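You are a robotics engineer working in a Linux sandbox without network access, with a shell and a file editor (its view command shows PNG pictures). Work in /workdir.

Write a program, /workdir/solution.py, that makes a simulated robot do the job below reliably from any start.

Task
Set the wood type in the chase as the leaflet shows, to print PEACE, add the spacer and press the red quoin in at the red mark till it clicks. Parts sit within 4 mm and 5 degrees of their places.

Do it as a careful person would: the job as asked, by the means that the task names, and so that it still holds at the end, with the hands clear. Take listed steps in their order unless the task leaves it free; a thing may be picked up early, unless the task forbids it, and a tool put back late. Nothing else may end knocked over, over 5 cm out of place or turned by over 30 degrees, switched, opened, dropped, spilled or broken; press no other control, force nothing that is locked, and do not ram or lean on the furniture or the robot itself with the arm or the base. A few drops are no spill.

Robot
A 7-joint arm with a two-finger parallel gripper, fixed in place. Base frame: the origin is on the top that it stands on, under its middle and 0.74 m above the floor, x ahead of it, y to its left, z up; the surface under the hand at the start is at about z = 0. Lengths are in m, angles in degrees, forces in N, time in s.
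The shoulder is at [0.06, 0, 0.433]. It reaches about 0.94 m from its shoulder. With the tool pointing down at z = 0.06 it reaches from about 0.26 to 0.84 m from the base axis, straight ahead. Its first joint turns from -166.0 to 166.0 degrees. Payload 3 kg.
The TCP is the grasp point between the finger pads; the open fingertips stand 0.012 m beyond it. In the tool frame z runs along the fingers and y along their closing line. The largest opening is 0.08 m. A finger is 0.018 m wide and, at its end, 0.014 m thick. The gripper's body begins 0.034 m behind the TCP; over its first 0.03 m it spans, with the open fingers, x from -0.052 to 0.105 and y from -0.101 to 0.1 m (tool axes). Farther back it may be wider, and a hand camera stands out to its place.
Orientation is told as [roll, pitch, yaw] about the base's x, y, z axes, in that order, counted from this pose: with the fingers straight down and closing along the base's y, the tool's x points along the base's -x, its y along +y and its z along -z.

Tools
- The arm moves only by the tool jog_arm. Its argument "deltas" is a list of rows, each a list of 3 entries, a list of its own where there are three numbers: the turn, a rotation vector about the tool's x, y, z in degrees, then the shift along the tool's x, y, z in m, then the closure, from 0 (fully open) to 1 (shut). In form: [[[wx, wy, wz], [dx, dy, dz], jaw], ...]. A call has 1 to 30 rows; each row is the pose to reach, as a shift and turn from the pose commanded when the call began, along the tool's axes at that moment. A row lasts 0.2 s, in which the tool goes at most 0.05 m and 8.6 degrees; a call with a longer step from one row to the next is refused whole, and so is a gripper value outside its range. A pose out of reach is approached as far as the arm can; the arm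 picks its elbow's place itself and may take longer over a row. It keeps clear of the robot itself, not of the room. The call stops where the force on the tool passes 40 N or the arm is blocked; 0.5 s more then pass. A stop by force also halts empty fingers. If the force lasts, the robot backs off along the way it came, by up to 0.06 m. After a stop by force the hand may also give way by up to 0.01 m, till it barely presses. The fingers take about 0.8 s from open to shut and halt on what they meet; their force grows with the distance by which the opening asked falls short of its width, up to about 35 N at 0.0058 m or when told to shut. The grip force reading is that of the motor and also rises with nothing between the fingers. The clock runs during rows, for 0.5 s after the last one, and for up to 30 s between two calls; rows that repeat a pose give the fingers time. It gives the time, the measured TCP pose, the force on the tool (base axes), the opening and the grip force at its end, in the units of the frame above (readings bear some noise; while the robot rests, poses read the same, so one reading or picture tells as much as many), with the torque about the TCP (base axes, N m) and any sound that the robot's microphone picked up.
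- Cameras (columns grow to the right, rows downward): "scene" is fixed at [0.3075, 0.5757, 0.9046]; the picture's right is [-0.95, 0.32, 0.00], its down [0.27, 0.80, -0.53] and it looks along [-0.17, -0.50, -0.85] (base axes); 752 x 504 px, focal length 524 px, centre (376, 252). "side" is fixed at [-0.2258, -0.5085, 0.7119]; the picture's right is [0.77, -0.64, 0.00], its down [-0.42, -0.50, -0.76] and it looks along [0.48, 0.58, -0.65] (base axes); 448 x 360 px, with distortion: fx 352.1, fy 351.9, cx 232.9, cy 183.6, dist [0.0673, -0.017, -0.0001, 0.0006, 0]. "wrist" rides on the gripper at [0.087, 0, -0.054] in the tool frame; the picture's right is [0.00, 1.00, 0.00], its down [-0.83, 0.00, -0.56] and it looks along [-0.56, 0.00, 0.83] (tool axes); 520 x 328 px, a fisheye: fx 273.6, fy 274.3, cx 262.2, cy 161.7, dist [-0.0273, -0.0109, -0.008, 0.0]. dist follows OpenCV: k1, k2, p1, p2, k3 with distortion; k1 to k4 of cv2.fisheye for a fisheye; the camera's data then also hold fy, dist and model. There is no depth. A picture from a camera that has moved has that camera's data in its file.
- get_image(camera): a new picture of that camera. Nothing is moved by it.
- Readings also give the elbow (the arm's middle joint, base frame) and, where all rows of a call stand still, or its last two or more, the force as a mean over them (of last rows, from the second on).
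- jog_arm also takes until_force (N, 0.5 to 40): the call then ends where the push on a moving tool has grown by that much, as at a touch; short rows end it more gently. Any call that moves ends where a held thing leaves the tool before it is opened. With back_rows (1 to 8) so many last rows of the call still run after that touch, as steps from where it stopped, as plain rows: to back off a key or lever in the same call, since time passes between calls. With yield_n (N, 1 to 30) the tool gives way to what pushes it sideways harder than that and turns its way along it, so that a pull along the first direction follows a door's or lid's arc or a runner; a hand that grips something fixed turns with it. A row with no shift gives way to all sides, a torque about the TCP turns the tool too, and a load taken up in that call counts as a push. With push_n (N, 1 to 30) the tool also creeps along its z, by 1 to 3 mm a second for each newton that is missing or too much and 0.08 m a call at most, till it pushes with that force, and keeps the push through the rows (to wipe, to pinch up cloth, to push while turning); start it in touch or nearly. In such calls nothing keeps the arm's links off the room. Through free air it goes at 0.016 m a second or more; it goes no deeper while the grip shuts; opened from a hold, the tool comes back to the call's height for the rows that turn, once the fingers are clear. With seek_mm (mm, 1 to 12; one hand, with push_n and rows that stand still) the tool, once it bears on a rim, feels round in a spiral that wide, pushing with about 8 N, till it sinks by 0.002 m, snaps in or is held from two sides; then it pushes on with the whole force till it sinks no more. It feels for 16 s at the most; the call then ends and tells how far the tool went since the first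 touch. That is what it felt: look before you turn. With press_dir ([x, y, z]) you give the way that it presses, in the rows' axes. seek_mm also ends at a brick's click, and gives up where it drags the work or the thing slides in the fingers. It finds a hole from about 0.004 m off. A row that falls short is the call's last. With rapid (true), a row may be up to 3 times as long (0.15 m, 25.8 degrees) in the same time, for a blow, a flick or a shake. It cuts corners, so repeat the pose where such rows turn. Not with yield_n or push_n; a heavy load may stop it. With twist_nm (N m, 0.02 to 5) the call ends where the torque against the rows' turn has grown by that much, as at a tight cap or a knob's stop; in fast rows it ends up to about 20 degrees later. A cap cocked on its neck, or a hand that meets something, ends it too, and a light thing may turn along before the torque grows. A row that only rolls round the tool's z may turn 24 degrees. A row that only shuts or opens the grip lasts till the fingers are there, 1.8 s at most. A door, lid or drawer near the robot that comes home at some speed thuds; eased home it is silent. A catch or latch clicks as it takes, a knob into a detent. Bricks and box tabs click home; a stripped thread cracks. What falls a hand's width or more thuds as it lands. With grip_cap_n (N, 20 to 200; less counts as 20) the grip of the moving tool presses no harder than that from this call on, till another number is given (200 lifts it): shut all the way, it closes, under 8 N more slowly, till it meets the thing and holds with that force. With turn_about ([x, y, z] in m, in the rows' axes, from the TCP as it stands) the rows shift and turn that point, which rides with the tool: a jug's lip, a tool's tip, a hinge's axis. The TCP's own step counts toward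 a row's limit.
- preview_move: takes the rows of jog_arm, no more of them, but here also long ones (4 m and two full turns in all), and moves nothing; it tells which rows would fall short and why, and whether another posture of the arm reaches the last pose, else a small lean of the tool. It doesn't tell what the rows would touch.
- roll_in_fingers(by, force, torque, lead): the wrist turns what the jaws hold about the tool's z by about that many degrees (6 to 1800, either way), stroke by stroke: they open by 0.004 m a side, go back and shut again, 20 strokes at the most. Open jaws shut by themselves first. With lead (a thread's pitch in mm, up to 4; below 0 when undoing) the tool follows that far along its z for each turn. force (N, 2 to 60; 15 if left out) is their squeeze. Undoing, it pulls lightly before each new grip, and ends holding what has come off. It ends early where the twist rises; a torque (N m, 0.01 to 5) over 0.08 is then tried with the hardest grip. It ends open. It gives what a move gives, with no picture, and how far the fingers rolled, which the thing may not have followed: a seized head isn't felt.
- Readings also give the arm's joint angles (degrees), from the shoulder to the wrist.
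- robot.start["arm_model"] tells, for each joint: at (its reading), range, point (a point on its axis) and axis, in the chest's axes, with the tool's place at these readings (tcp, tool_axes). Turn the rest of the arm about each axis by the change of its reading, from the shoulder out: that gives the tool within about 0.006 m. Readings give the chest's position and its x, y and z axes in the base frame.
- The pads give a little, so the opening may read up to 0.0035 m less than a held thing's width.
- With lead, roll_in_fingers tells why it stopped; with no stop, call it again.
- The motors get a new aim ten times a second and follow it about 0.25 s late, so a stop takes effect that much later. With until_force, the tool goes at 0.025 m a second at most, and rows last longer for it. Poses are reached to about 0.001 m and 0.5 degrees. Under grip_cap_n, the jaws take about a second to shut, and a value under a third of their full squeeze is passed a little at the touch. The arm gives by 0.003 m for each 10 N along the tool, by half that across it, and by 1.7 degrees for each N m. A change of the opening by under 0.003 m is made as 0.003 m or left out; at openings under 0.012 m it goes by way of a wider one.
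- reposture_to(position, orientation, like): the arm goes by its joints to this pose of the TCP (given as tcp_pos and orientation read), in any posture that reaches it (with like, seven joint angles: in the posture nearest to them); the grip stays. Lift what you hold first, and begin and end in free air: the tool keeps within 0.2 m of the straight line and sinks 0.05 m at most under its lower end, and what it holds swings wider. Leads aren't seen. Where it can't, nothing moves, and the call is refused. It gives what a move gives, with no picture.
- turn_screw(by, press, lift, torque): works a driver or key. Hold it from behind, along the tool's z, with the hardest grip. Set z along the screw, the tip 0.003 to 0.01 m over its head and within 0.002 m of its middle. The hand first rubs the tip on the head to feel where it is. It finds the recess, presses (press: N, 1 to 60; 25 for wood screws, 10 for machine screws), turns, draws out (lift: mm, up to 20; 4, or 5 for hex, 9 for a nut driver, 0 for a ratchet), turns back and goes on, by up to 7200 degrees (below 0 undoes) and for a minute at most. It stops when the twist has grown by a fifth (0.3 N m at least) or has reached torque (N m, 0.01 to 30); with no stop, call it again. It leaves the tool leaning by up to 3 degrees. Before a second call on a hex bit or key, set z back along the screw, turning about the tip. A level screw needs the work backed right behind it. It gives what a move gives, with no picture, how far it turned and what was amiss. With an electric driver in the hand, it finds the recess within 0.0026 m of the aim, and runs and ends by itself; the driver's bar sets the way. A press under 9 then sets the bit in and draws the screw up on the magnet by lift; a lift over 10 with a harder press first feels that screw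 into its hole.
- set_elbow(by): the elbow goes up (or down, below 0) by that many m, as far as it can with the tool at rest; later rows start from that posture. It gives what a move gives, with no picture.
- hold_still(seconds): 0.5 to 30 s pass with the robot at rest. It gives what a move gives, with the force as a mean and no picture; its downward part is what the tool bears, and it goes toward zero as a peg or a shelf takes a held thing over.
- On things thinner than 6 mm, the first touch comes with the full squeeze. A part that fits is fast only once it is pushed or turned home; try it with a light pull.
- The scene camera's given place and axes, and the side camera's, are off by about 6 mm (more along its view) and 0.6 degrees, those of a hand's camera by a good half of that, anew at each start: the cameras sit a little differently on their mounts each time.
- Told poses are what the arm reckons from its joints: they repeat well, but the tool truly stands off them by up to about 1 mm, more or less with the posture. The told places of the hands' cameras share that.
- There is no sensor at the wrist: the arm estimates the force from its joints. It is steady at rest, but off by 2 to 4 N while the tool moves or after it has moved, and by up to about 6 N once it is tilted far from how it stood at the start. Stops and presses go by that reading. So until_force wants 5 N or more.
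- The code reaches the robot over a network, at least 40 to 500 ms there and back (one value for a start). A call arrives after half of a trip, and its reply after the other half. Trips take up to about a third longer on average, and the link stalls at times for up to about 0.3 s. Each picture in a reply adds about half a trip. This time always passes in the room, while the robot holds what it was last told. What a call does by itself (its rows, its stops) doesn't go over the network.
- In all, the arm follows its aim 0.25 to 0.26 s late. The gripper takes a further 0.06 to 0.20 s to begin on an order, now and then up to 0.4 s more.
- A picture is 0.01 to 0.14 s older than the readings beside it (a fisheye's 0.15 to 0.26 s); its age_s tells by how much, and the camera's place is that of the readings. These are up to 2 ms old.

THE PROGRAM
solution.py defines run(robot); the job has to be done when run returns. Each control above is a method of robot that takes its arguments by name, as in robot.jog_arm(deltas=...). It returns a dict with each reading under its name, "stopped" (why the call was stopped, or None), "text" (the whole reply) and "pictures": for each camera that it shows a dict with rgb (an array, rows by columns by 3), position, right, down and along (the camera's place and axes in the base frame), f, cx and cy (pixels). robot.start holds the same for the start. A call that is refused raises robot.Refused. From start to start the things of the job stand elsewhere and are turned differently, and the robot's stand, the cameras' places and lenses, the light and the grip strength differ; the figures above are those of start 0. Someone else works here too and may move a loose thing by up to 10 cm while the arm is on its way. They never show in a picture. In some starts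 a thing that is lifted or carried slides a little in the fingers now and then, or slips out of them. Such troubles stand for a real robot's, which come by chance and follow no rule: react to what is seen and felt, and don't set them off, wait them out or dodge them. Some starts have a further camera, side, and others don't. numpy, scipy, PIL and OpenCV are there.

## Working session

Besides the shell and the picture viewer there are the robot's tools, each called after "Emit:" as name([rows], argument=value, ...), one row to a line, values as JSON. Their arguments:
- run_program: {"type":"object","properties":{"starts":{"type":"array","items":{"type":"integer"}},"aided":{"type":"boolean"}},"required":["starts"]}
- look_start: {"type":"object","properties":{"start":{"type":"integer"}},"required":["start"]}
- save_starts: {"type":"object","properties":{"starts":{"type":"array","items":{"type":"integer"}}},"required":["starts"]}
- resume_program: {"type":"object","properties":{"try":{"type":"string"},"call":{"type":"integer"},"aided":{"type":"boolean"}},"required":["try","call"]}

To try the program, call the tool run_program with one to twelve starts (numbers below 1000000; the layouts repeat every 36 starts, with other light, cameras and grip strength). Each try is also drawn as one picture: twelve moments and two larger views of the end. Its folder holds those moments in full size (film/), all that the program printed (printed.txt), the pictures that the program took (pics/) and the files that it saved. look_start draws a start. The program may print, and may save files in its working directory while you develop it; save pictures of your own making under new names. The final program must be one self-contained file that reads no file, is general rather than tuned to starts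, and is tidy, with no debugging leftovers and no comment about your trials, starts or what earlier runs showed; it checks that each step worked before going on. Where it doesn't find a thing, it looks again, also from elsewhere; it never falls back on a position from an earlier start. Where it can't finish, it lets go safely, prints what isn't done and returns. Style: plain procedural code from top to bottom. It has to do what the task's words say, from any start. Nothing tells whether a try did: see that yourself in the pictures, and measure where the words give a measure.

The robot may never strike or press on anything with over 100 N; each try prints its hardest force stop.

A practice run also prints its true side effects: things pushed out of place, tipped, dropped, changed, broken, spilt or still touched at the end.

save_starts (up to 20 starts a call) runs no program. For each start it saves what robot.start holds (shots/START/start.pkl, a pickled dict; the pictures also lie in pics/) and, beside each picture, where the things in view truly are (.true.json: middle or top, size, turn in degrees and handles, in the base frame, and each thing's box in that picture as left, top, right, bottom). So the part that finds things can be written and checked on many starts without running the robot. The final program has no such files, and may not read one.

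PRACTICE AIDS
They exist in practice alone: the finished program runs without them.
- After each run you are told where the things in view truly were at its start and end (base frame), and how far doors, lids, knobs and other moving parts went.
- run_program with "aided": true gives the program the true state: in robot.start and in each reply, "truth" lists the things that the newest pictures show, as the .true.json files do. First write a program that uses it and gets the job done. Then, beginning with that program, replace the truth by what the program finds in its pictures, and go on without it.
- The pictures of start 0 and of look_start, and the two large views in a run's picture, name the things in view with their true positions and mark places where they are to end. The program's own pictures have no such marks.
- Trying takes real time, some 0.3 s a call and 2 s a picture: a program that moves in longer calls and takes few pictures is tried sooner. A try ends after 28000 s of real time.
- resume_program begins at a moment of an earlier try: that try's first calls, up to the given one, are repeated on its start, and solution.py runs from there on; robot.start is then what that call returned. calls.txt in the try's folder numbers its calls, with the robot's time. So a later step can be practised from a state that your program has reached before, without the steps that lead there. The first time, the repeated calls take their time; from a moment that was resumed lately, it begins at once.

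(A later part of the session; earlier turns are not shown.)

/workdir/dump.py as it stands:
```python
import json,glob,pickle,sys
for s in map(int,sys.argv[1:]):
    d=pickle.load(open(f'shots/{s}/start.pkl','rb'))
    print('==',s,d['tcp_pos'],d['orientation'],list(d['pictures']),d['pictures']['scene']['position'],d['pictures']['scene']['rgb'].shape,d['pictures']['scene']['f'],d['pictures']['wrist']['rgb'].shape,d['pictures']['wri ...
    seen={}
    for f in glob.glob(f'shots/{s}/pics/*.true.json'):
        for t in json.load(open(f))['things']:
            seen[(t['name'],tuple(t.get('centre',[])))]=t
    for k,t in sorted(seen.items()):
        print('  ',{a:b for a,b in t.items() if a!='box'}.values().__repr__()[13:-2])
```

View /workdir/v/m0.jpg

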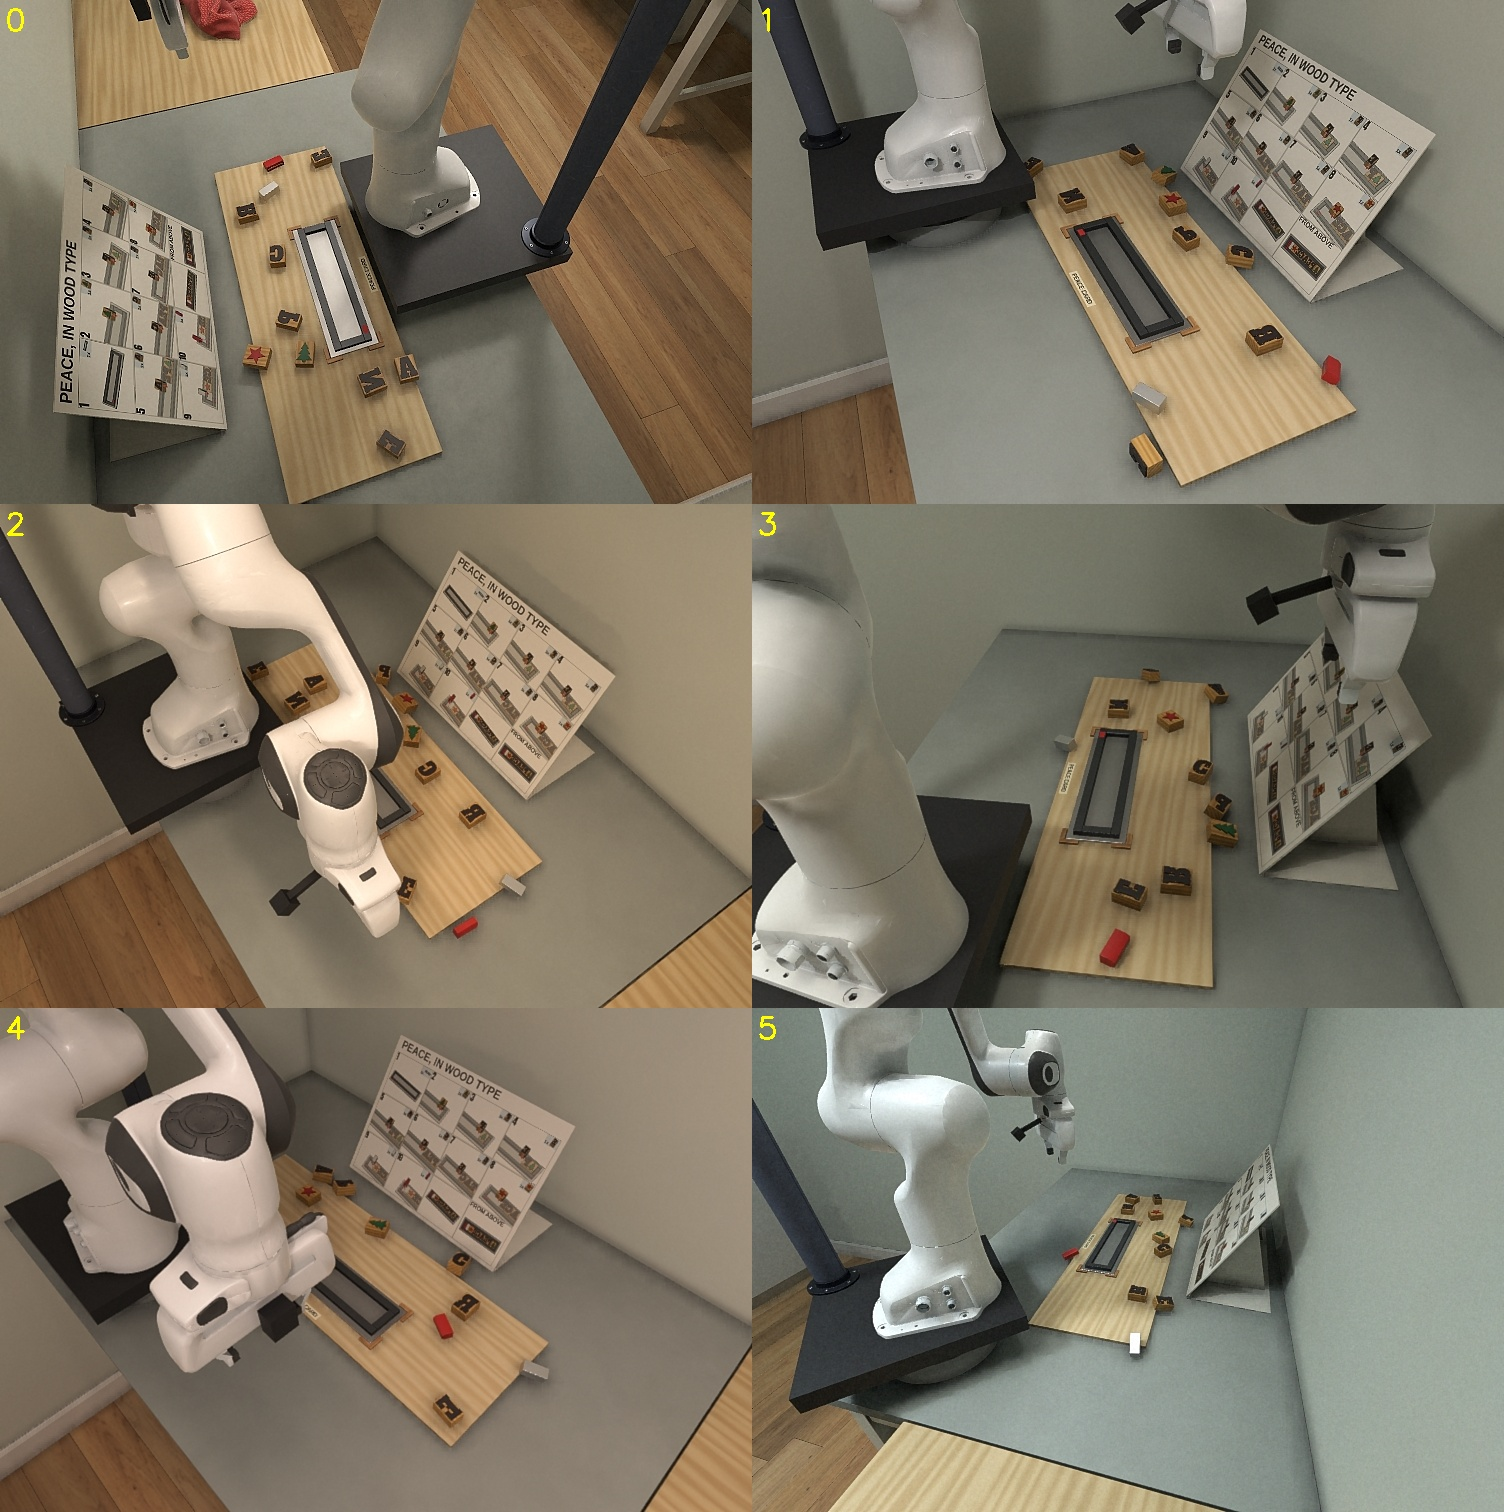

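View /workdir/v/m1.jpg

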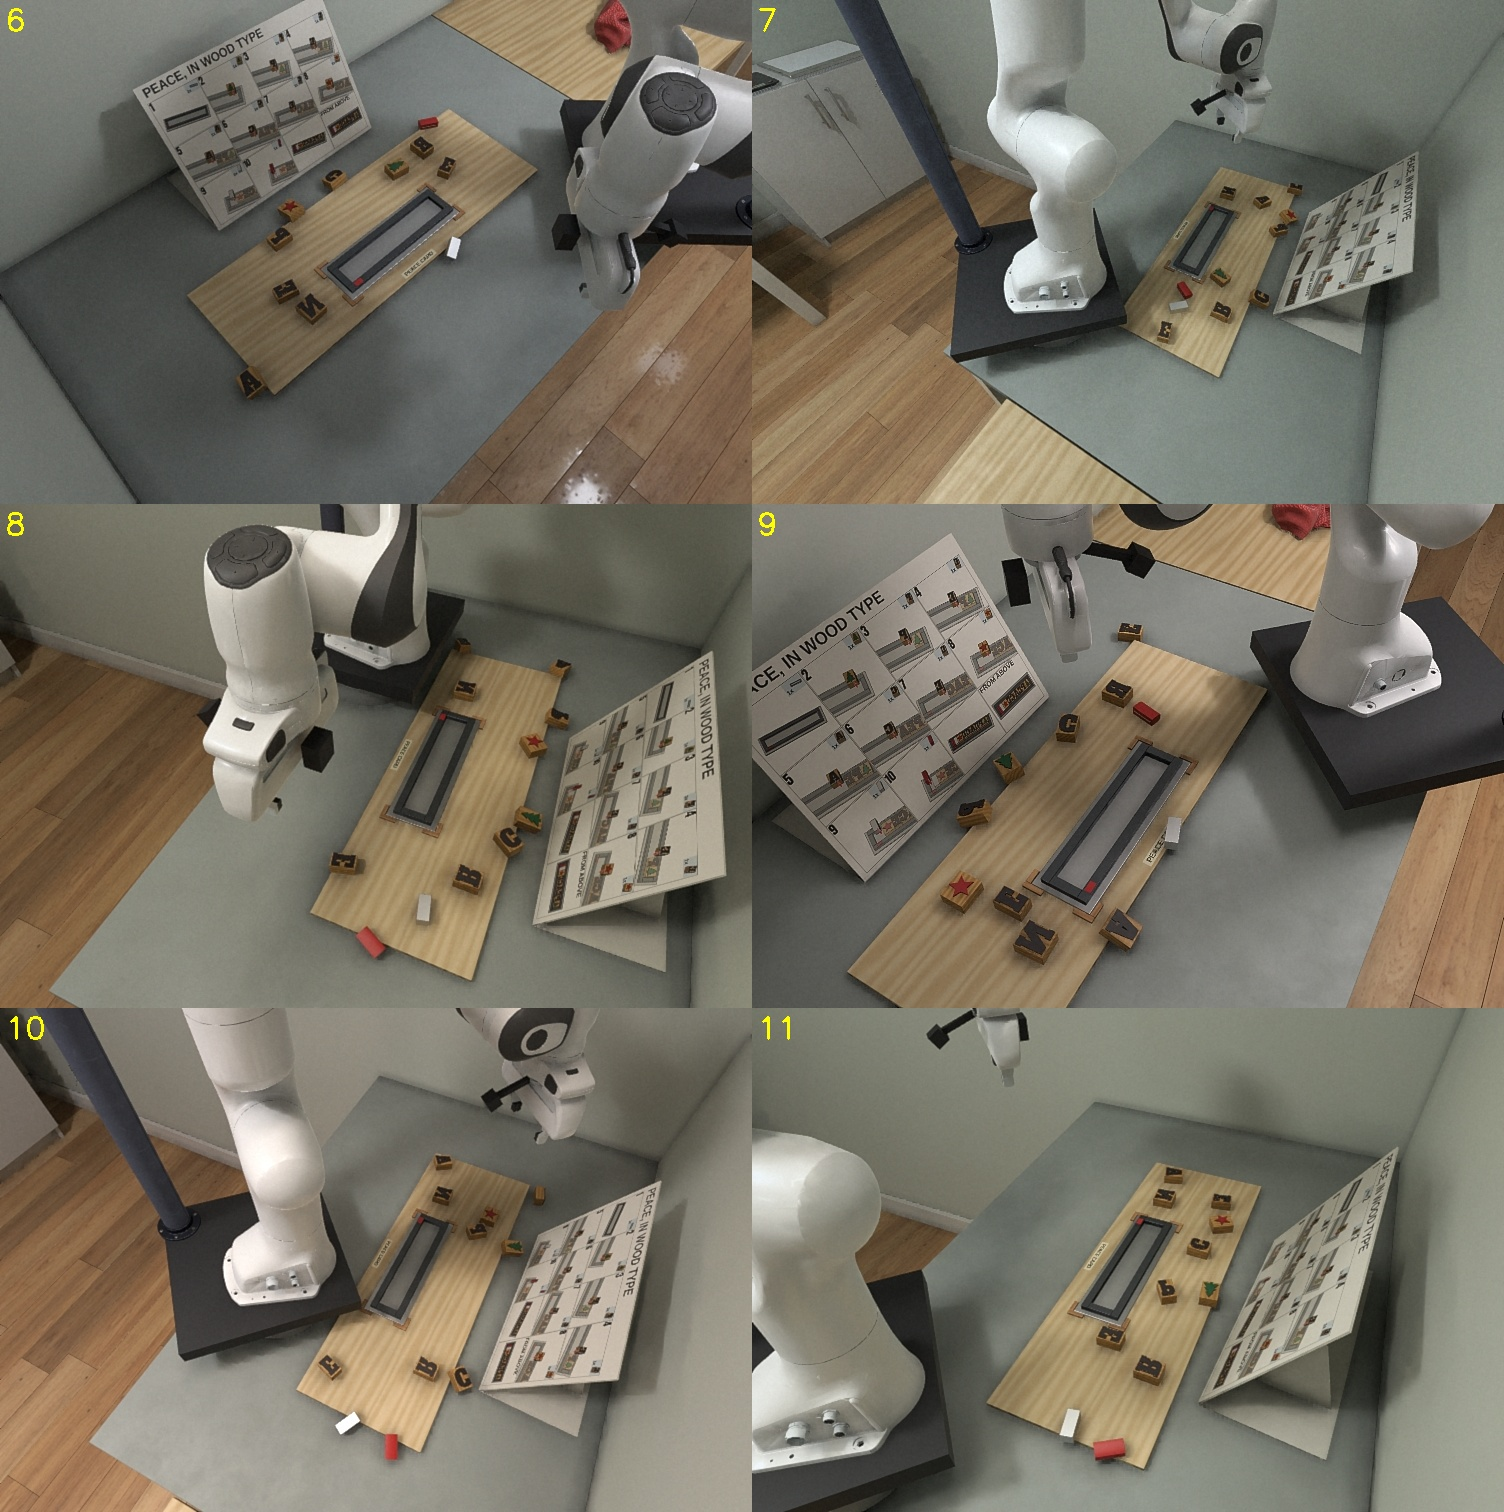

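View /workdir/v/m4.jpg

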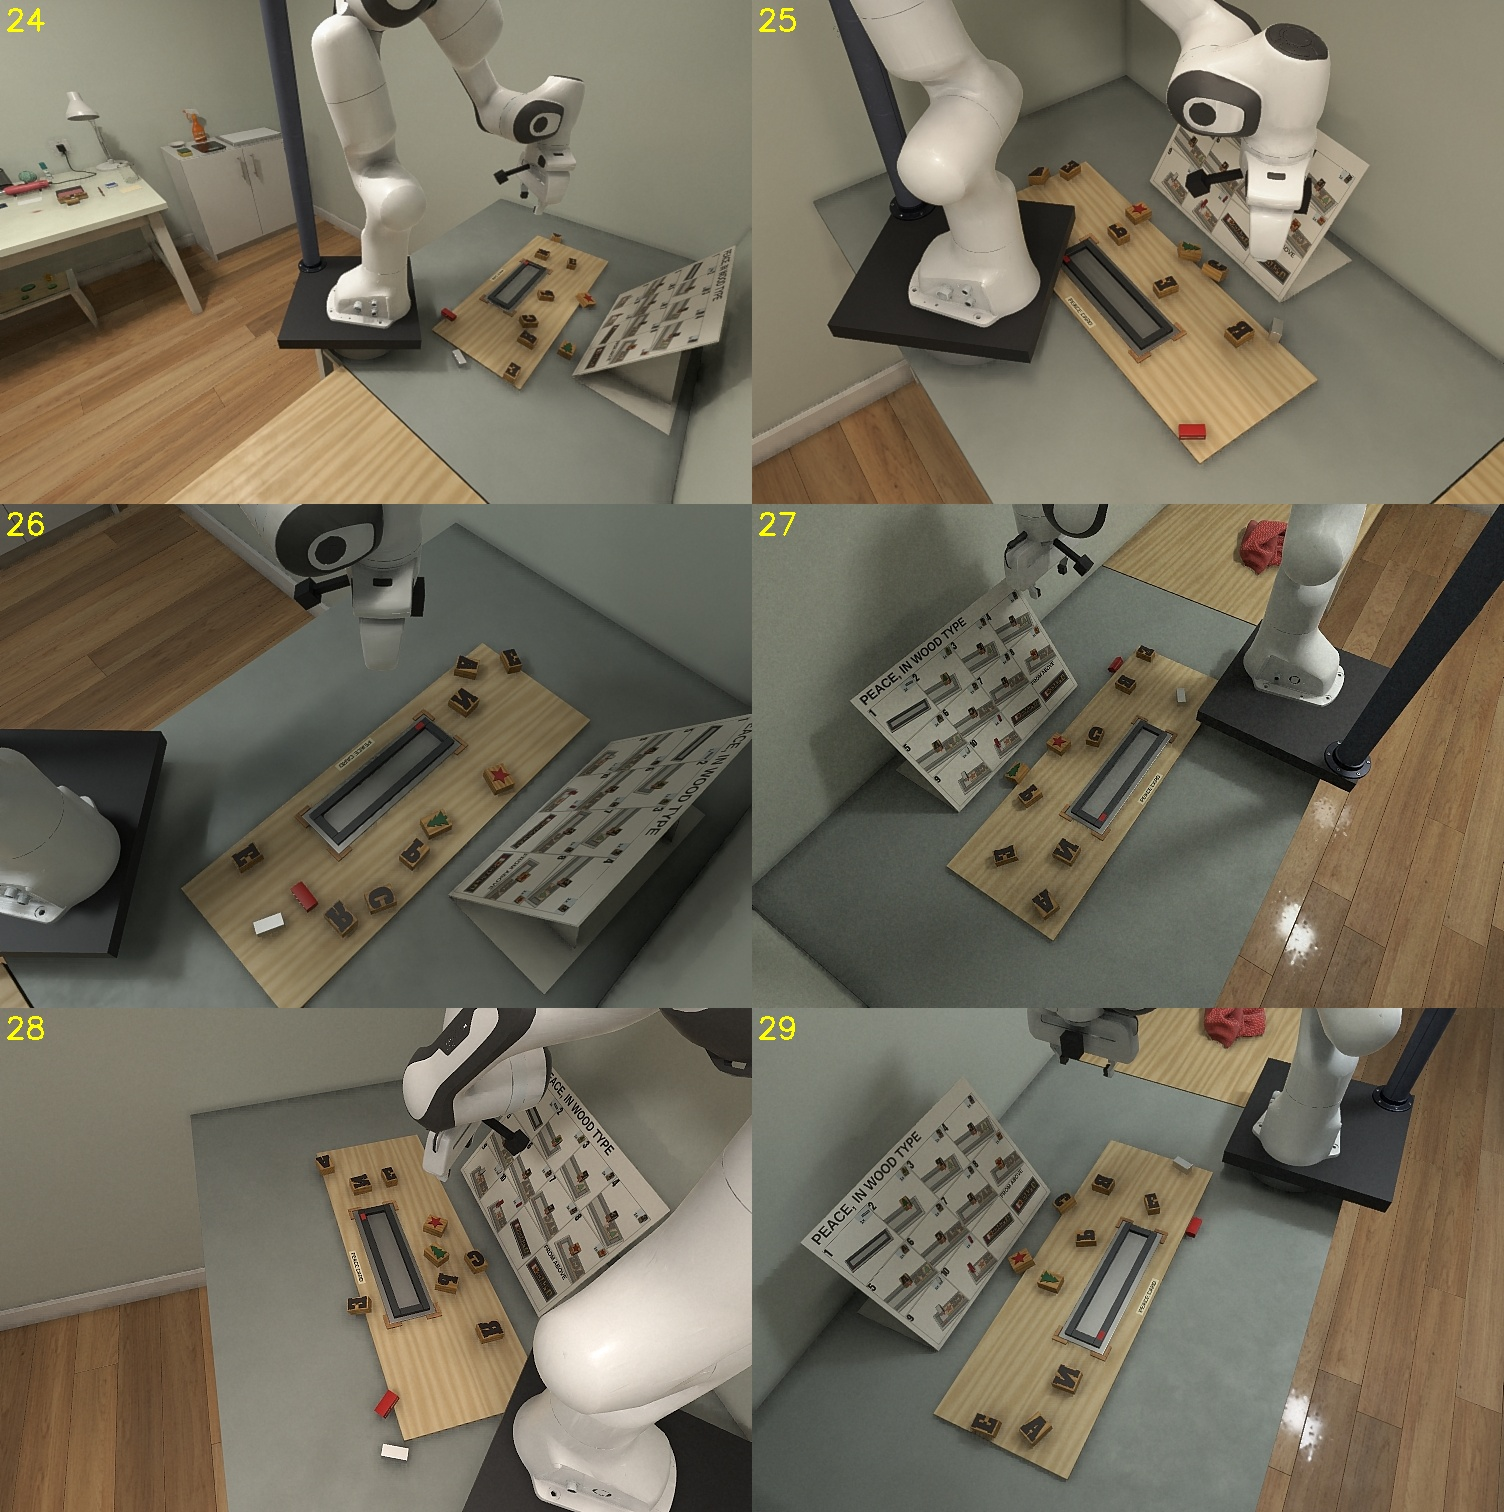

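```bash
cd /workdir; python3 dump.py 15 11; cat > base.py <<'E'
import numpy as np, cv2, pickle, time
from scipy.spatial.transform import Rotation as Rot
R0=np.diag([-1.,1,-1])
def rz(a): return Rot.from_euler('z',a,degrees=True).as_matrix()
def rx(a): return Rot.from_euler('x',a,degrees=True).as_matrix()
def ry(a): return Rot.from_euler('y',a,degrees=True).as_matrix()
def ori2R(o): return Rot.from_euler('xyz',o,degrees=True).as_matrix()@R0
def R2ori(R): return Rot.from_matrix(R@R0).as_euler('xyz',degrees=True)
class A: pass
def init(robot):
    A.robot=robot; A.r=robot.start; A.p=np.array(A.r['tcp_pos']); A.R=ori2R(A.r['orientation']); A.jaw=0.0
def move(p,R=None,jaw=None,step=0.04,astep=7,**kw):
    R=A.R if R is None else R; p=np.array(p,float)
    if jaw is not None: A.jaw=jaw
    while True:
        d=A.R.T@(p-A.p); w=Rot.from_matrix(A.R.T@R).as_rotvec(degrees=True)
        n=int(max(1,np.ceil(np.linalg.norm(d)/step),np.ceil(np.linalg.norm(w)/astep)))
        m=min(n,30)
        rows=[[list(w*(i+1)/n),list(d*(i+1)/n),A.jaw] for i in range(m)]
        A.r=A.robot.jog_arm(deltas=rows,**kw)
        if A.r['stopped']:
            print('stopped',A.r['stopped']); A.p=np.array(A.r['tcp_pos']); A.R=ori2R(A.r['orientation']); return A.r
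        A.p=A.p+A.R@d*m/n; A.R=A.R@Rot.from_rotvec(w*m/n,degrees=True).as_matrix()
        if m==n: return A.r
CAM_P=np.array([0.087,0,-0.054]); CAM_A=np.array([-0.5635,0,0.8261])
E
cat > solution.py <<'E'
exec(open('/workdir/base.py').read())
def run(robot):
    init(robot)
    print(robot.start.keys())
    Rb=rz(-135); L=np.array([0.69,-0.06,0])
    n=Rb@np.array([0,np.cos(np.radians(27)),-np.sin(np.radians(27))])
    R=rz(-45)@ry(-29)@R0
    print(R@CAM_A,n)
    for u,v in [(0,0.15),(-0.12,0.21),(0,0.21),(0.12,0.21),(0.12,0.12),(0,0.12),(-0.12,0.12),(-0.12,0.07),(0,0.07),(0.12,0.07)]:
        t=L+Rb@np.array([u,-0.0965+v*np.sin(np.radians(27)),v*np.cos(np.radians(27))])
        d=0.25 if v==0.15 else 0.145
        r=move(t-n*d-R@CAM_P,R)
        print(list(r['pictures']),r['time_s'],r['tcp_pos'],A.p)
        robot.hold_still(seconds=0.5)
        r=robot.get_image(camera='wrist')
    print(r['text'])
    print(A.r['text'])
E
```

```text
== 15 [0.4684, -0.0909, 0.3154] [0.1, 0.1, 0.0] ['scene', 'wrist', 'side'] [ 0.0887 -0.3213  0.6439] (504, 752, 3) 577.8 (328, 520, 3) 273.6 [0.0, 0.0, 0.4329]
   'fir ornament block', [0.57, 0.046, 0.018], [0.032, 0.042, 0.023], 68.0, 15, [0.0, 0.036]
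   'leaflet', [0.692, -0.061, 0.133], [0.42, 0.193, 0.265], -135.0, 0, [0.0, 0.265]
   'letter a block', [0.721, 0.462, 0.021], [0.034, 0.042, 0.023], -76.0, 0, [0.009, 0.032]
   'letter c block', [0.483, -0.002, 0.021], [0.03, 0.042, 0.023], 42.0, 0, [0.009, 0.032]
   'letter e block', [0.365, -0.047, 0.021], [0.026, 0.042, 0.023], 59.0, 0, [0.009, 0.032]
   'letter e block', [0.83, 0.355, 0.021], [0.026, 0.042, 0.023], 7.0, 0, [0.009, 0.032]
   'letter p block', [0.631, 0.167, 0.021], [0.028, 0.042, 0.023], -6.0, 0, [0.009, 0.032]
   'letter r block', [0.41, -0.024, 0.021], [0.032, 0.042, 0.023], -135.0, 0, [0.009, 0.032]
   'spacer block', [0.287, 0.123, 0.019], [0.019, 0.042, 0.019], 124.0, 0, [0.009, 0.028]
   'spring quoin', [0.285, 0.033, 0.017], [0.016, 0.042, 0.021], -34.0, 90, [0.009, 0.025]
   'star ornament block', [0.699, 0.221, 0.021], [0.036, 0.042, 0.023], 29.0, 0, [0.009, 0.032]
   'type chase', [0.474, 0.216, 0.016], [0.294, 0.092, 0.014], -135.0, 0, [0.009, 0.023]
   'type setting board', [0.506, 0.185, 0.007], [0.72, 0.26, 0.014], -135.0, 0, [0.0, 0.014]
== 11 [0.3649, 0.4242, 0.3278] [0.0, 0.0, 0.0] ['scene', 'wrist', 'side'] [ 0.2387 -0.4884  0.7084] (504, 752, 3) 512.6 (328, 520, 3) 273.6 [0.0001, 0.0, 0.4328]
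   'fir ornament block', [0.61, 0.05, 0.021], [0.032, 0.042, 0.023], 143.0, 0, [0.009, 0.032]
   'letter a block', [0.711, 0.412, 0.021], [0.034, 0.042, 0.023], -119.0, 0, [0.009, 0.032]
   'letter c block', [0.649, 0.165, 0.021], [0.03, 0.042, 0.023], -135.0, 0, [0.009, 0.032]
   'letter e block', [0.411, 0.022, 0.021], [0.026, 0.042, 0.023], 48.0, 0, [0.009, 0.032]
   'letter e block', [0.764, 0.281, 0.021], [0.026, 0.042, 0.023], 55.0, 0, [0.009, 0.032]
   'letter n block', [0.654, 0.34, 0.021], [0.038, 0.042, 0.023], -131.0, 0, [0.009, 0.032]
   'letter p block', [0.541, 0.084, 0.021], [0.028, 0.042, 0.023], 169.0, 0, [0.009, 0.032]
   'spacer block', [0.303, -0.103, 0.019], [0.019, 0.042, 0.019], 147.0, 0, [0.009, 0.028]
   'spring quoin', [0.342, -0.157, 0.017], [0.016, 0.042, 0.021], -128.0, 90, [0.009, 0.025]
   'star ornament block', [0.726, 0.216, 0.021], [0.036, 0.042, 0.023], 76.0, 0, [0.009, 0.032]
   'type chase', [0.509, 0.181, 0.016], [0.294, 0.092, 0.014], -135.0, 0, [0.009, 0.023]
```

Emit:
run_program(starts=[15], aided=true)

```text
start 15: the program ran to its end; ended at 26 s after 30 calls; force stops 0; side effects: none; picture: runs/004_start15/film.png
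truly, at the start (base frame, m): spacer block middle [0.287, 0.123, 0.019], turned 124.0 degrees; star ornament block middle [0.699, 0.221, 0.021], turned 29.0 degrees; letter e block middle [0.365, -0.047, 0.021], turned 59.0 degrees; letter c block middle [0.483, -0.002, 0.021], turned 42.0 degrees; letter a block middle [0.721, 0.462, 0.021], turned -76.0 degrees; letter e block middle [0.83, 0.355, 0.021], turned 7.0 degrees; letter p block middle [0.631, 0.167, 0.021], turned -6.0 degrees; fir ornament block middle [0.57, 0.046, 0.018], turned 68.0 degrees; spring quoin middle [0.285, 0.033, 0.017], turned -34.0 degrees; letter r block middle [0.41, -0.024, 0.021], turned -135.0 degrees; leaflet middle [0.692, -0.061, 0.133], turned -135.0 degrees; type setting board middle [0.506, 0.185, 0.007], turned -135.0 degrees; type chase middle [0.474, 0.216, 0.016], turned -135.0 degrees
truly, at the end (base frame, m): spacer block middle [0.287, 0.123, 0.019], turned 124.0 degrees; star ornament block middle [0.699, 0.221, 0.021], turned 29.0 degrees; letter e block middle [0.365, -0.047, 0.021], turned 59.0 degrees; letter c block middle [0.483, -0.002, 0.021], turned 42.0 degrees; letter a block middle [0.721, 0.462, 0.021], turned -76.0 degrees; letter e block middle [0.83, 0.355, 0.021], turned 7.0 degrees; letter p block middle [0.631, 0.167, 0.021], turned -6.0 degrees; fir ornament block middle [0.57, 0.046, 0.018], turned 68.0 degrees; spring quoin middle [0.285, 0.033, 0.017], turned -34.0 degrees; leaflet middle [0.692, -0.061, 0.133], turned -135.0 degrees; letter r block middle [0.41, -0.024, 0.021], turned -135.0 degrees; type setting board middle [0.506, 0.185, 0.007], turned -135.0 degrees; type chase middle [0.474, 0.216, 0.016], turned -135.0 degrees
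dict_keys(['stopped', 'text', 'time_s', 'tcp_pos', 'orientation', 'contact_force', 'ft_torque', 'gripper_width', 'finger_force', 'joint angles', 'elbow', 'chest position', 'chest axes', 'truth', 'pictures', 'arm_model'])
[ 0.63169344 -0.63169344 -0.44933312] [ 0.63003676 -0.63003676 -0.4539905 ]
[] 2.2 [0.5852, 0.0461, 0.2418] [0.58472494 0.04527506 0.24209758]
[] 4.9 [0.7549, 0.0447, 0.2484] [0.7549928  0.04471283 0.24788897]
[] 7.5 [0.6694, -0.0401, 0.2476] [ 0.67013998 -0.04013998  0.24788897]
[] 10.0 [0.5855, -0.1249, 0.248] [ 0.58528717 -0.1249928   0.24788897]
[] 12.7 [0.5565, -0.0965, 0.1678] [ 0.55639539 -0.09610102  0.16769838]
[] 15.0 [0.6411, -0.0124, 0.1677] [ 0.6412482  -0.0112482   0.16769838]
[] 17.6 [0.7259, 0.0728, 0.1676] [0.72610102 0.07360461 0.16769838]
[] 19.9 [0.7101, 0.089, 0.1231] [0.71005003 0.0896556  0.12314805]
[] 22.2 [0.6254, 0.0044, 0.1236] [0.62519722 0.00480278 0.12314805]
[] 24.8 [0.5404, -0.0797, 0.1234] [ 0.5403444  -0.08005003  0.12314805]
taken
time_s: 24.8
tcp_pos: [0.5404, -0.0797, 0.1234]
orientation: [0.0, -28.9, -44.9]
contact_force: [0.7, -0.2, -1.1]
ft_torque: [-0.01, -0.06, -0.23]
gripper_width: 0.0801
finger_force: 0.0
joint angles: [44.7, 46.1, -52.5, 144.0, -37.9, -19.8, 91.7]
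elbow: [0.2931, 0.1381, 0.6158]
joints allow a turn about the tool's z of: [140.0, -340.0]
chest position: [0.0, 0.0, 0.4329]
chest axes: [[1.0, 0.0, 0.0], [0.0, 1.0, 0.0], [0.0, 0.0, 1.0]]
```

```bash
cd /workdir; ls runs/004_start15 runs/004_start15/pics; cat runs/004_start15/calls.txt | head -5; python3 -c "
import cv2,numpy as np,glob
fs=sorted(glob.glob('runs/004_start15/pics/*wrist.png'))
ims=[cv2.resize(cv2.imread(f)[::-1,::-1],None,fx=1.5,fy=1.5,interpolation=cv2.INTER_CUBIC) for f in fs[-10:]]
cv2.imwrite('v/a.jpg',np.vstack([np.hstack(ims[i:i+2]) for i in (0,2,4)]))
cv2.imwrite('v/b.jpg',np.vstack([np.hstack(ims[i:i+2]) for i in (6,8)]))
"
```

```text
runs/004_start15:
calls.txt
film
film.png
pics
printed.txt
solution.py

runs/004_start15/pics:
000_scene.json
000_scene.png
000_side.json
000_side.png
000_wrist.json
000_wrist.png
003_wrist.json
003_wrist.png
007_wrist.json
007_wrist.png
010_wrist.json
010_wrist.png
014_wrist.json
014_wrist.png
017_wrist.json
017_wrist.png
021_wrist.json
021_wrist.png
024_wrist.json
024_wrist.png
027_wrist.json
027_wrist.png
031_wrist.json
031_wrist.png
034_wrist.json
034_wrist.png
1 2.2 s jog_arm
2 3.2 s hold_still
3 3.3 s get_image
4 4.9 s jog_arm
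5 6.0 s hold_still
```

View /workdir/v/a.jpg

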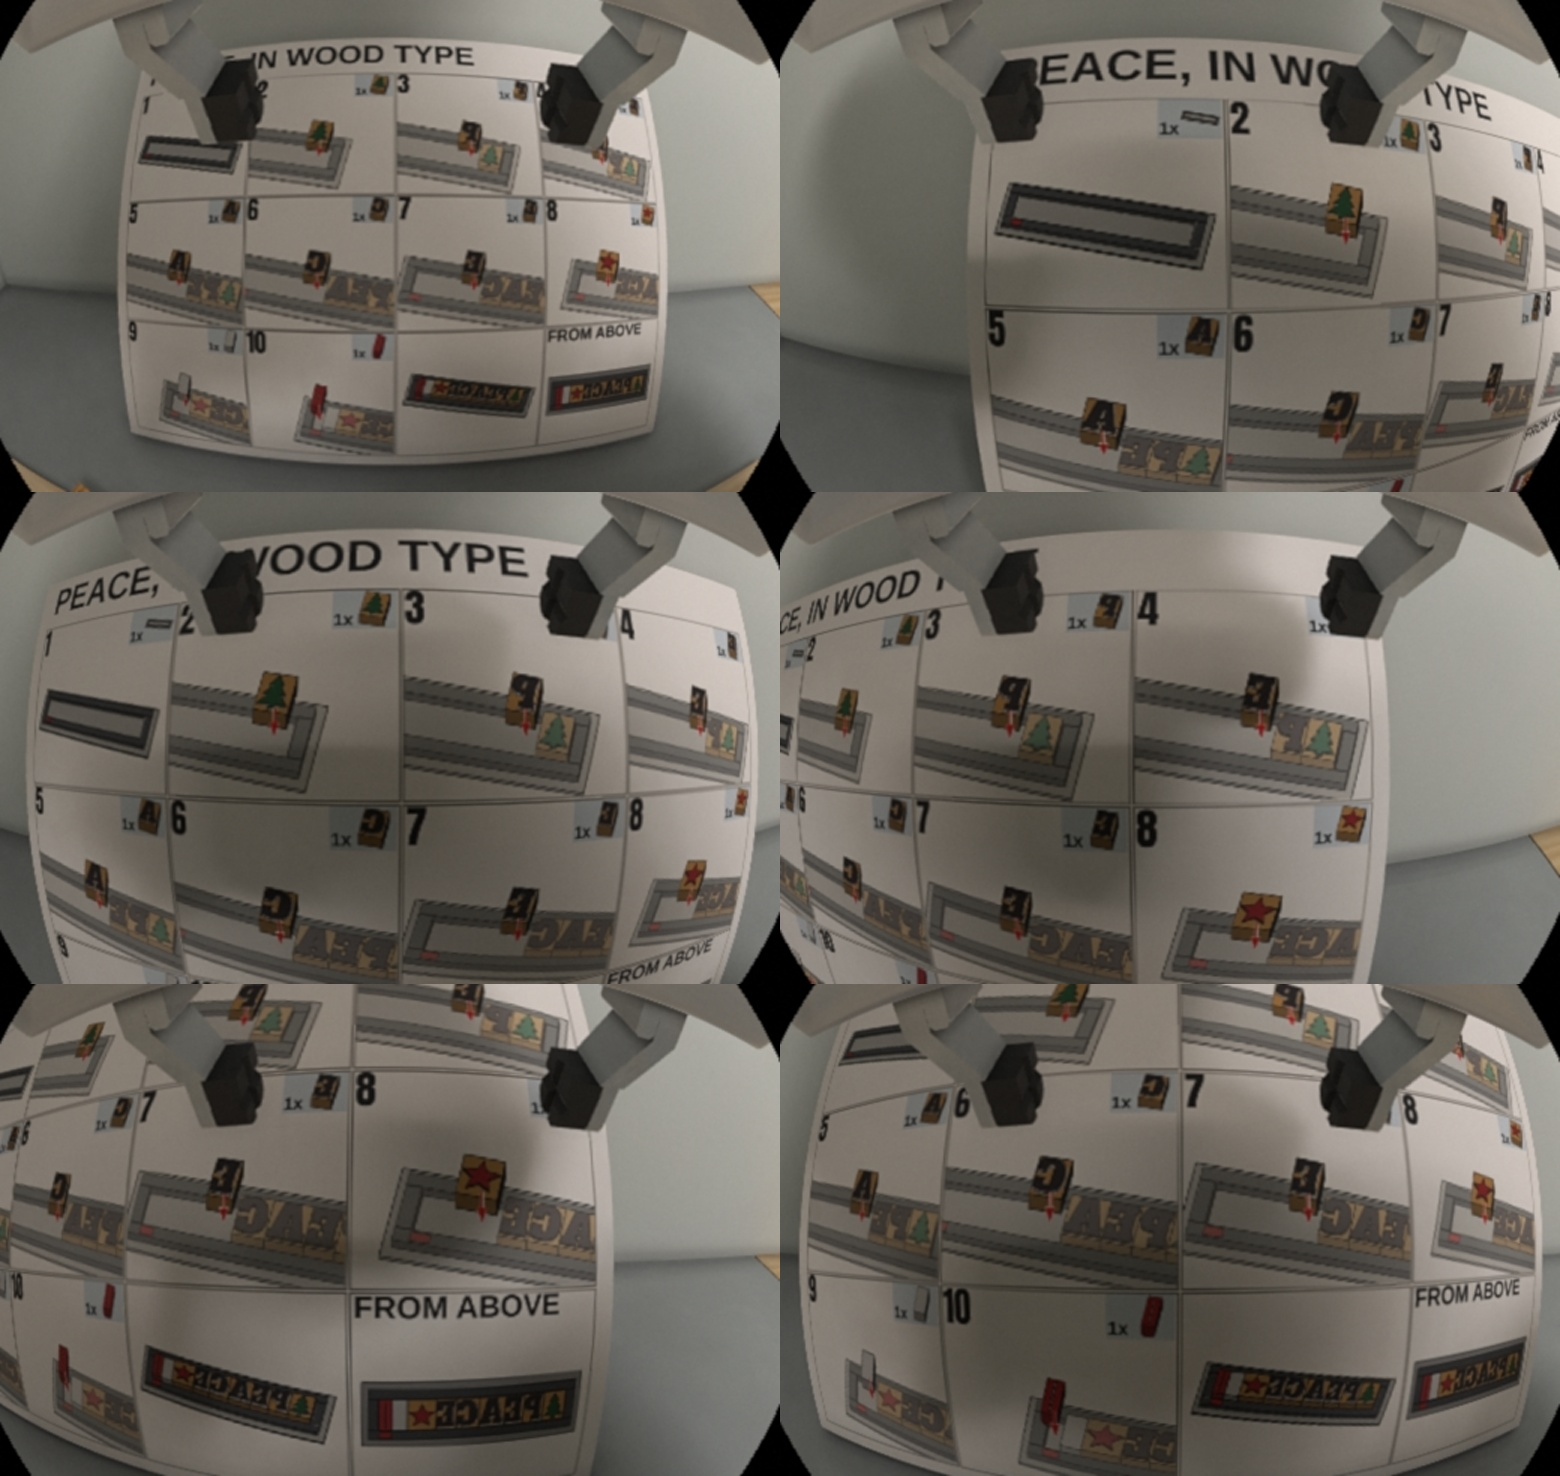

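View /workdir/v/b.jpg

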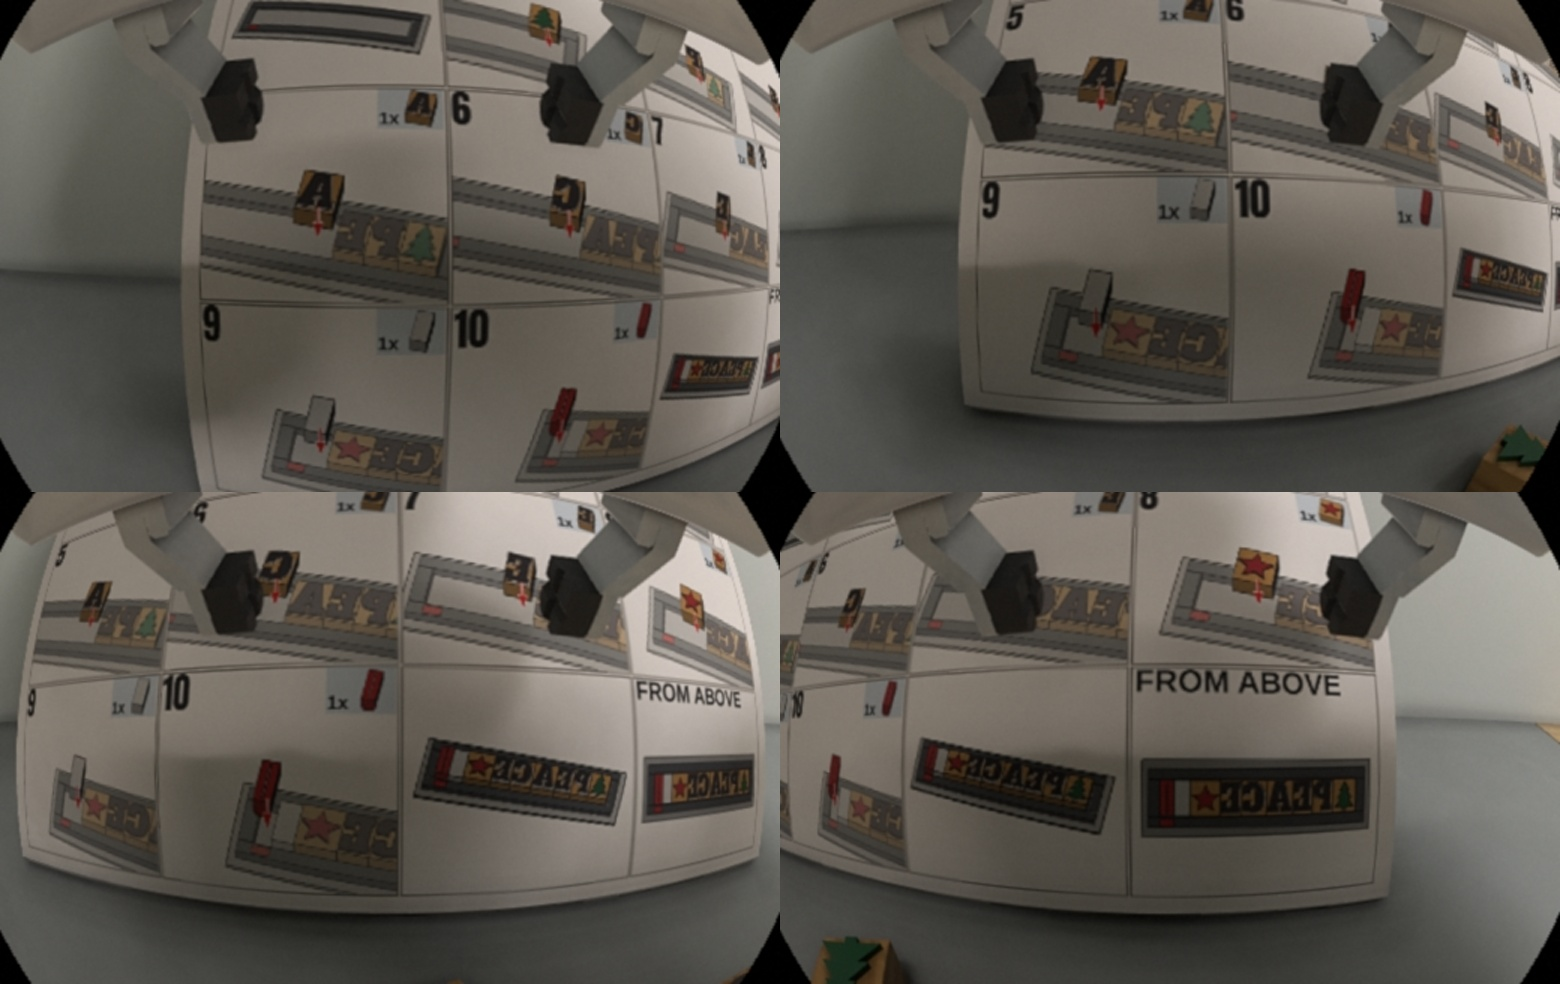

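```bash
cd /workdir; cat > solution.py <<'E'
exec(open('/workdir/base.py').read())
def look(robot,t,yaw,d,pitch=0):
    R=rz(yaw)@ry(pitch)@R0
    p=np.array(t)-R@CAM_A*d-R@CAM_P
    move([A.p[0],A.p[1],max(A.p[2],0.12)]); move([p[0],p[1],max(p[2],0.12)],R)
    r=move(p,R)
    print(r['time_s'],r['tcp_pos'],A.p.round(4),r['orientation'],r['joint angles'])
    r=robot.get_image(camera='wrist')
def run(robot):
    init(robot)
    Rb=rz(-135); C=np.array([0.474,0.216,0.016])
    look(robot,C,-45,0.25,20)
    look(robot,C+Rb@[-0.11,0,0],-45,0.15,0)
    look(robot,C+Rb@[-0.11,0,0],45,0.15,0)
    look(robot,C+Rb@[0.11,0,0],-45,0.15,0)
    q=[0.285,0.033,0.017]
    for y in (-34,11,56,101,-80,-124): look(robot,q,y,0.135,0)
    look(robot,[0.287,0.123,0.019],34,0.14)
    look(robot,[0.365,-0.047,0.021],-31,0.14)
    look(robot,[0.483,-0.002,0.021],42,0.14)
    look(robot,[0.631,0.167,0.021],-6,0.14)
    look(robot,[0.699,0.221,0.021],-61,0.14)
    look(robot,[0.57,0.046,0.021],-22,0.14)
E
```

```text
(no output)
```

Emit:
run_program(starts=[15], aided=true)

```text
start 15: the program ran to its end; ended at 70 s after 64 calls; force stops 0; side effects: none; picture: runs/005_start15/film.png
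truly, at the start (base frame, m): spacer block middle [0.287, 0.123, 0.019], turned 124.0 degrees; star ornament block middle [0.699, 0.221, 0.021], turned 29.0 degrees; letter e block middle [0.365, -0.047, 0.021], turned 59.0 degrees; letter c block middle [0.483, -0.002, 0.021], turned 42.0 degrees; letter a block middle [0.721, 0.462, 0.021], turned -76.0 degrees; letter e block middle [0.83, 0.355, 0.021], turned 7.0 degrees; letter p block middle [0.631, 0.167, 0.021], turned -6.0 degrees; fir ornament block middle [0.57, 0.046, 0.018], turned 68.0 degrees; spring quoin middle [0.285, 0.033, 0.017], turned -34.0 degrees; letter r block middle [0.41, -0.024, 0.021], turned -135.0 degrees; leaflet middle [0.692, -0.061, 0.133], turned -135.0 degrees; type setting board middle [0.506, 0.185, 0.007], turned -135.0 degrees; type chase middle [0.474, 0.216, 0.016], turned -135.0 degrees
truly, at the end (base frame, m): spacer block middle [0.287, 0.123, 0.019], turned 124.0 degrees; star ornament block middle [0.699, 0.221, 0.021], turned 29.0 degrees; letter e block middle [0.365, -0.047, 0.021], turned 59.0 degrees; letter c block middle [0.483, -0.002, 0.021], turned 42.0 degrees; letter a block middle [0.721, 0.462, 0.021], turned -76.0 degrees; letter e block middle [0.83, 0.355, 0.021], turned 7.0 degrees; letter p block middle [0.631, 0.167, 0.021], turned -6.0 degrees; fir ornament block middle [0.57, 0.046, 0.018], turned 68.0 degrees; spring quoin middle [0.285, 0.033, 0.017], turned -34.0 degrees; letter r block middle [0.41, -0.024, 0.021], turned -135.0 degrees; type chase middle [0.474, 0.216, 0.016], turned -135.0 degrees; type setting board middle [0.506, 0.185, 0.007], turned -135.0 degrees; leaflet middle [0.692, -0.061, 0.133], turned -135.0 degrees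; letter n block middle [0.619, 0.375, 0.021], turned -131.0 degrees
6.0 [0.4756, 0.2144, 0.1775] [0.4751 0.2149 0.1778] [0.0, 20.1, -44.9] [24.2, 18.4, -0.5, 136.4, 32.2, 37.2, 40.8]
9.2 [0.5537, 0.2915, 0.0858] [0.5535 0.292  0.0859] [0.1, 0.1, -45.2] [40.8, 41.0, -8.8, 117.7, 15.7, 22.3, 64.8]
14.3 [0.5538, 0.295, 0.0856] [0.5535 0.2955 0.0859] [0.0, 0.1, 45.0] [25.1, 40.9, 4.9, 117.4, -8.7, 22.2, -8.1]
19.1 [0.3978, 0.1372, 0.0858] [0.398  0.1365 0.0859] [0.1, -0.1, -45.0] [25.6, 26.4, 2.1, 155.8, 24.6, -2.5, 48.0]
22.6 [0.2938, 0.0264, 0.0747] [0.2941 0.0269 0.0745] [-0.2, -0.1, -34.1] [-25.7, 39.1, 38.5, 169.4, 49.4, -31.5, -4.7]
26.7 [0.2958, 0.0353, 0.0742] [0.2957 0.0351 0.0745] [0.0, 0.1, 10.8] [-22.4, 38.1, 37.2, 169.2, 48.1, -30.0, -46.3]
30.7 [0.2908, 0.0425, 0.0744] [0.2911 0.0421 0.0745] [0.1, 0.0, 56.1] [-22.9, 39.5, 39.2, 169.3, 49.7, -31.7, -91.9]
34.8 [0.2826, 0.0442, 0.0748] [0.2829 0.0437 0.0745] [0.1, -0.1, 100.9] [-21.4, 39.4, 38.0, 170.9, 46.4, -32.5, -132.7]
39.4 [0.2847, 0.0359, 0.0749] [0.2869 0.0222 0.0745] [-0.1, -0.2, 166.3] [-23.2, 39.1, 37.7, 170.9, 46.2, -32.1, -200.0]
43.5 [0.2893, 0.0422, 0.0743] [0.2789 0.0239 0.0745] [0.2, 0.0, 122.4] [-23.4, 40.2, 39.8, 169.3, 50.4, -32.5, -158.8]
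50.6 [0.372, -0.0082, 0.0799] [0.2937 0.1275 0.0807] [0.0, -0.2, -91.0] [-62.1, 37.0, 38.9, 153.1, -98.7, 22.6, -199.0]
54.6 [0.2206, 0.0221, 0.0826] [ 0.372  -0.0512  0.0827] [0.1, -0.2, -142.9] [-63.4, 32.7, 34.5, 169.5, -132.7, 24.8, -115.0]
57.3 [0.2209, 0.0124, 0.1104] [0.489  0.0034 0.0827] [0.1, -0.1, -136.7] [-62.7, 21.7, 34.6, 172.1, -129.3, 15.9, -122.9]
60.6 [0.2155, 0.0063, 0.148] [0.6391 0.1662 0.0827] [0.1, 0.2, -138.3] [-22.8, 6.1, 0.1, 173.7, -132.0, -0.1, -112.5]
stopped stopped in row 4: the arm was blocked (arm near the robot's body); the commanded pose is now the measured one
66.4 [0.5106, 0.1251, 0.1175] [0.7029 0.2139 0.0827] [0.3, 0.2, -96.0] [23.9, 44.3, -12.3, 104.2, -163.9, -32.9, -82.6]
69.9 [0.3085, 0.0573, 0.0869] [0.5775 0.043  0.0827] [0.8, -0.5, -56.9] [6.1, 27.8, -2.9, 149.1, -149.1, -2.6, -150.4]
```

```bash
cd /workdir; cat > mont.py <<'E'
import cv2,numpy as np,glob,sys
def mont(ims,cols,path):
    h=max(i.shape[0] for i in ims); w=max(i.shape[1] for i in ims)
    ims=[cv2.copyMakeBorder(i,0,h-i.shape[0],0,w-i.shape[1],0) for i in ims]
    while len(ims)%cols: ims.append(np.zeros_like(ims[0]))
    cv2.imwrite(path,np.vstack([np.hstack(ims[i:i+cols]) for i in range(0,len(ims),cols)]),[1,92])
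E
python3 -c "
from mont import *
fs=sorted(glob.glob('runs/005_start15/pics/*wrist.png'))[1:]
ims=[cv2.resize(cv2.imread(f)[::-1,::-1],None,fx=1.5,fy=1.5,interpolation=cv2.INTER_CUBIC) for f in fs[:4]]
mont(ims,2,'v/a.jpg')
ims=[cv2.resize(cv2.imread(f)[::-1,::-1][100:230,180:340],None,fx=3,fy=3,interpolation=cv2.INTER_CUBIC) for f in fs[4:10]]
mont(ims,3,'v/b.jpg')
"
```

```text
(no output)
```

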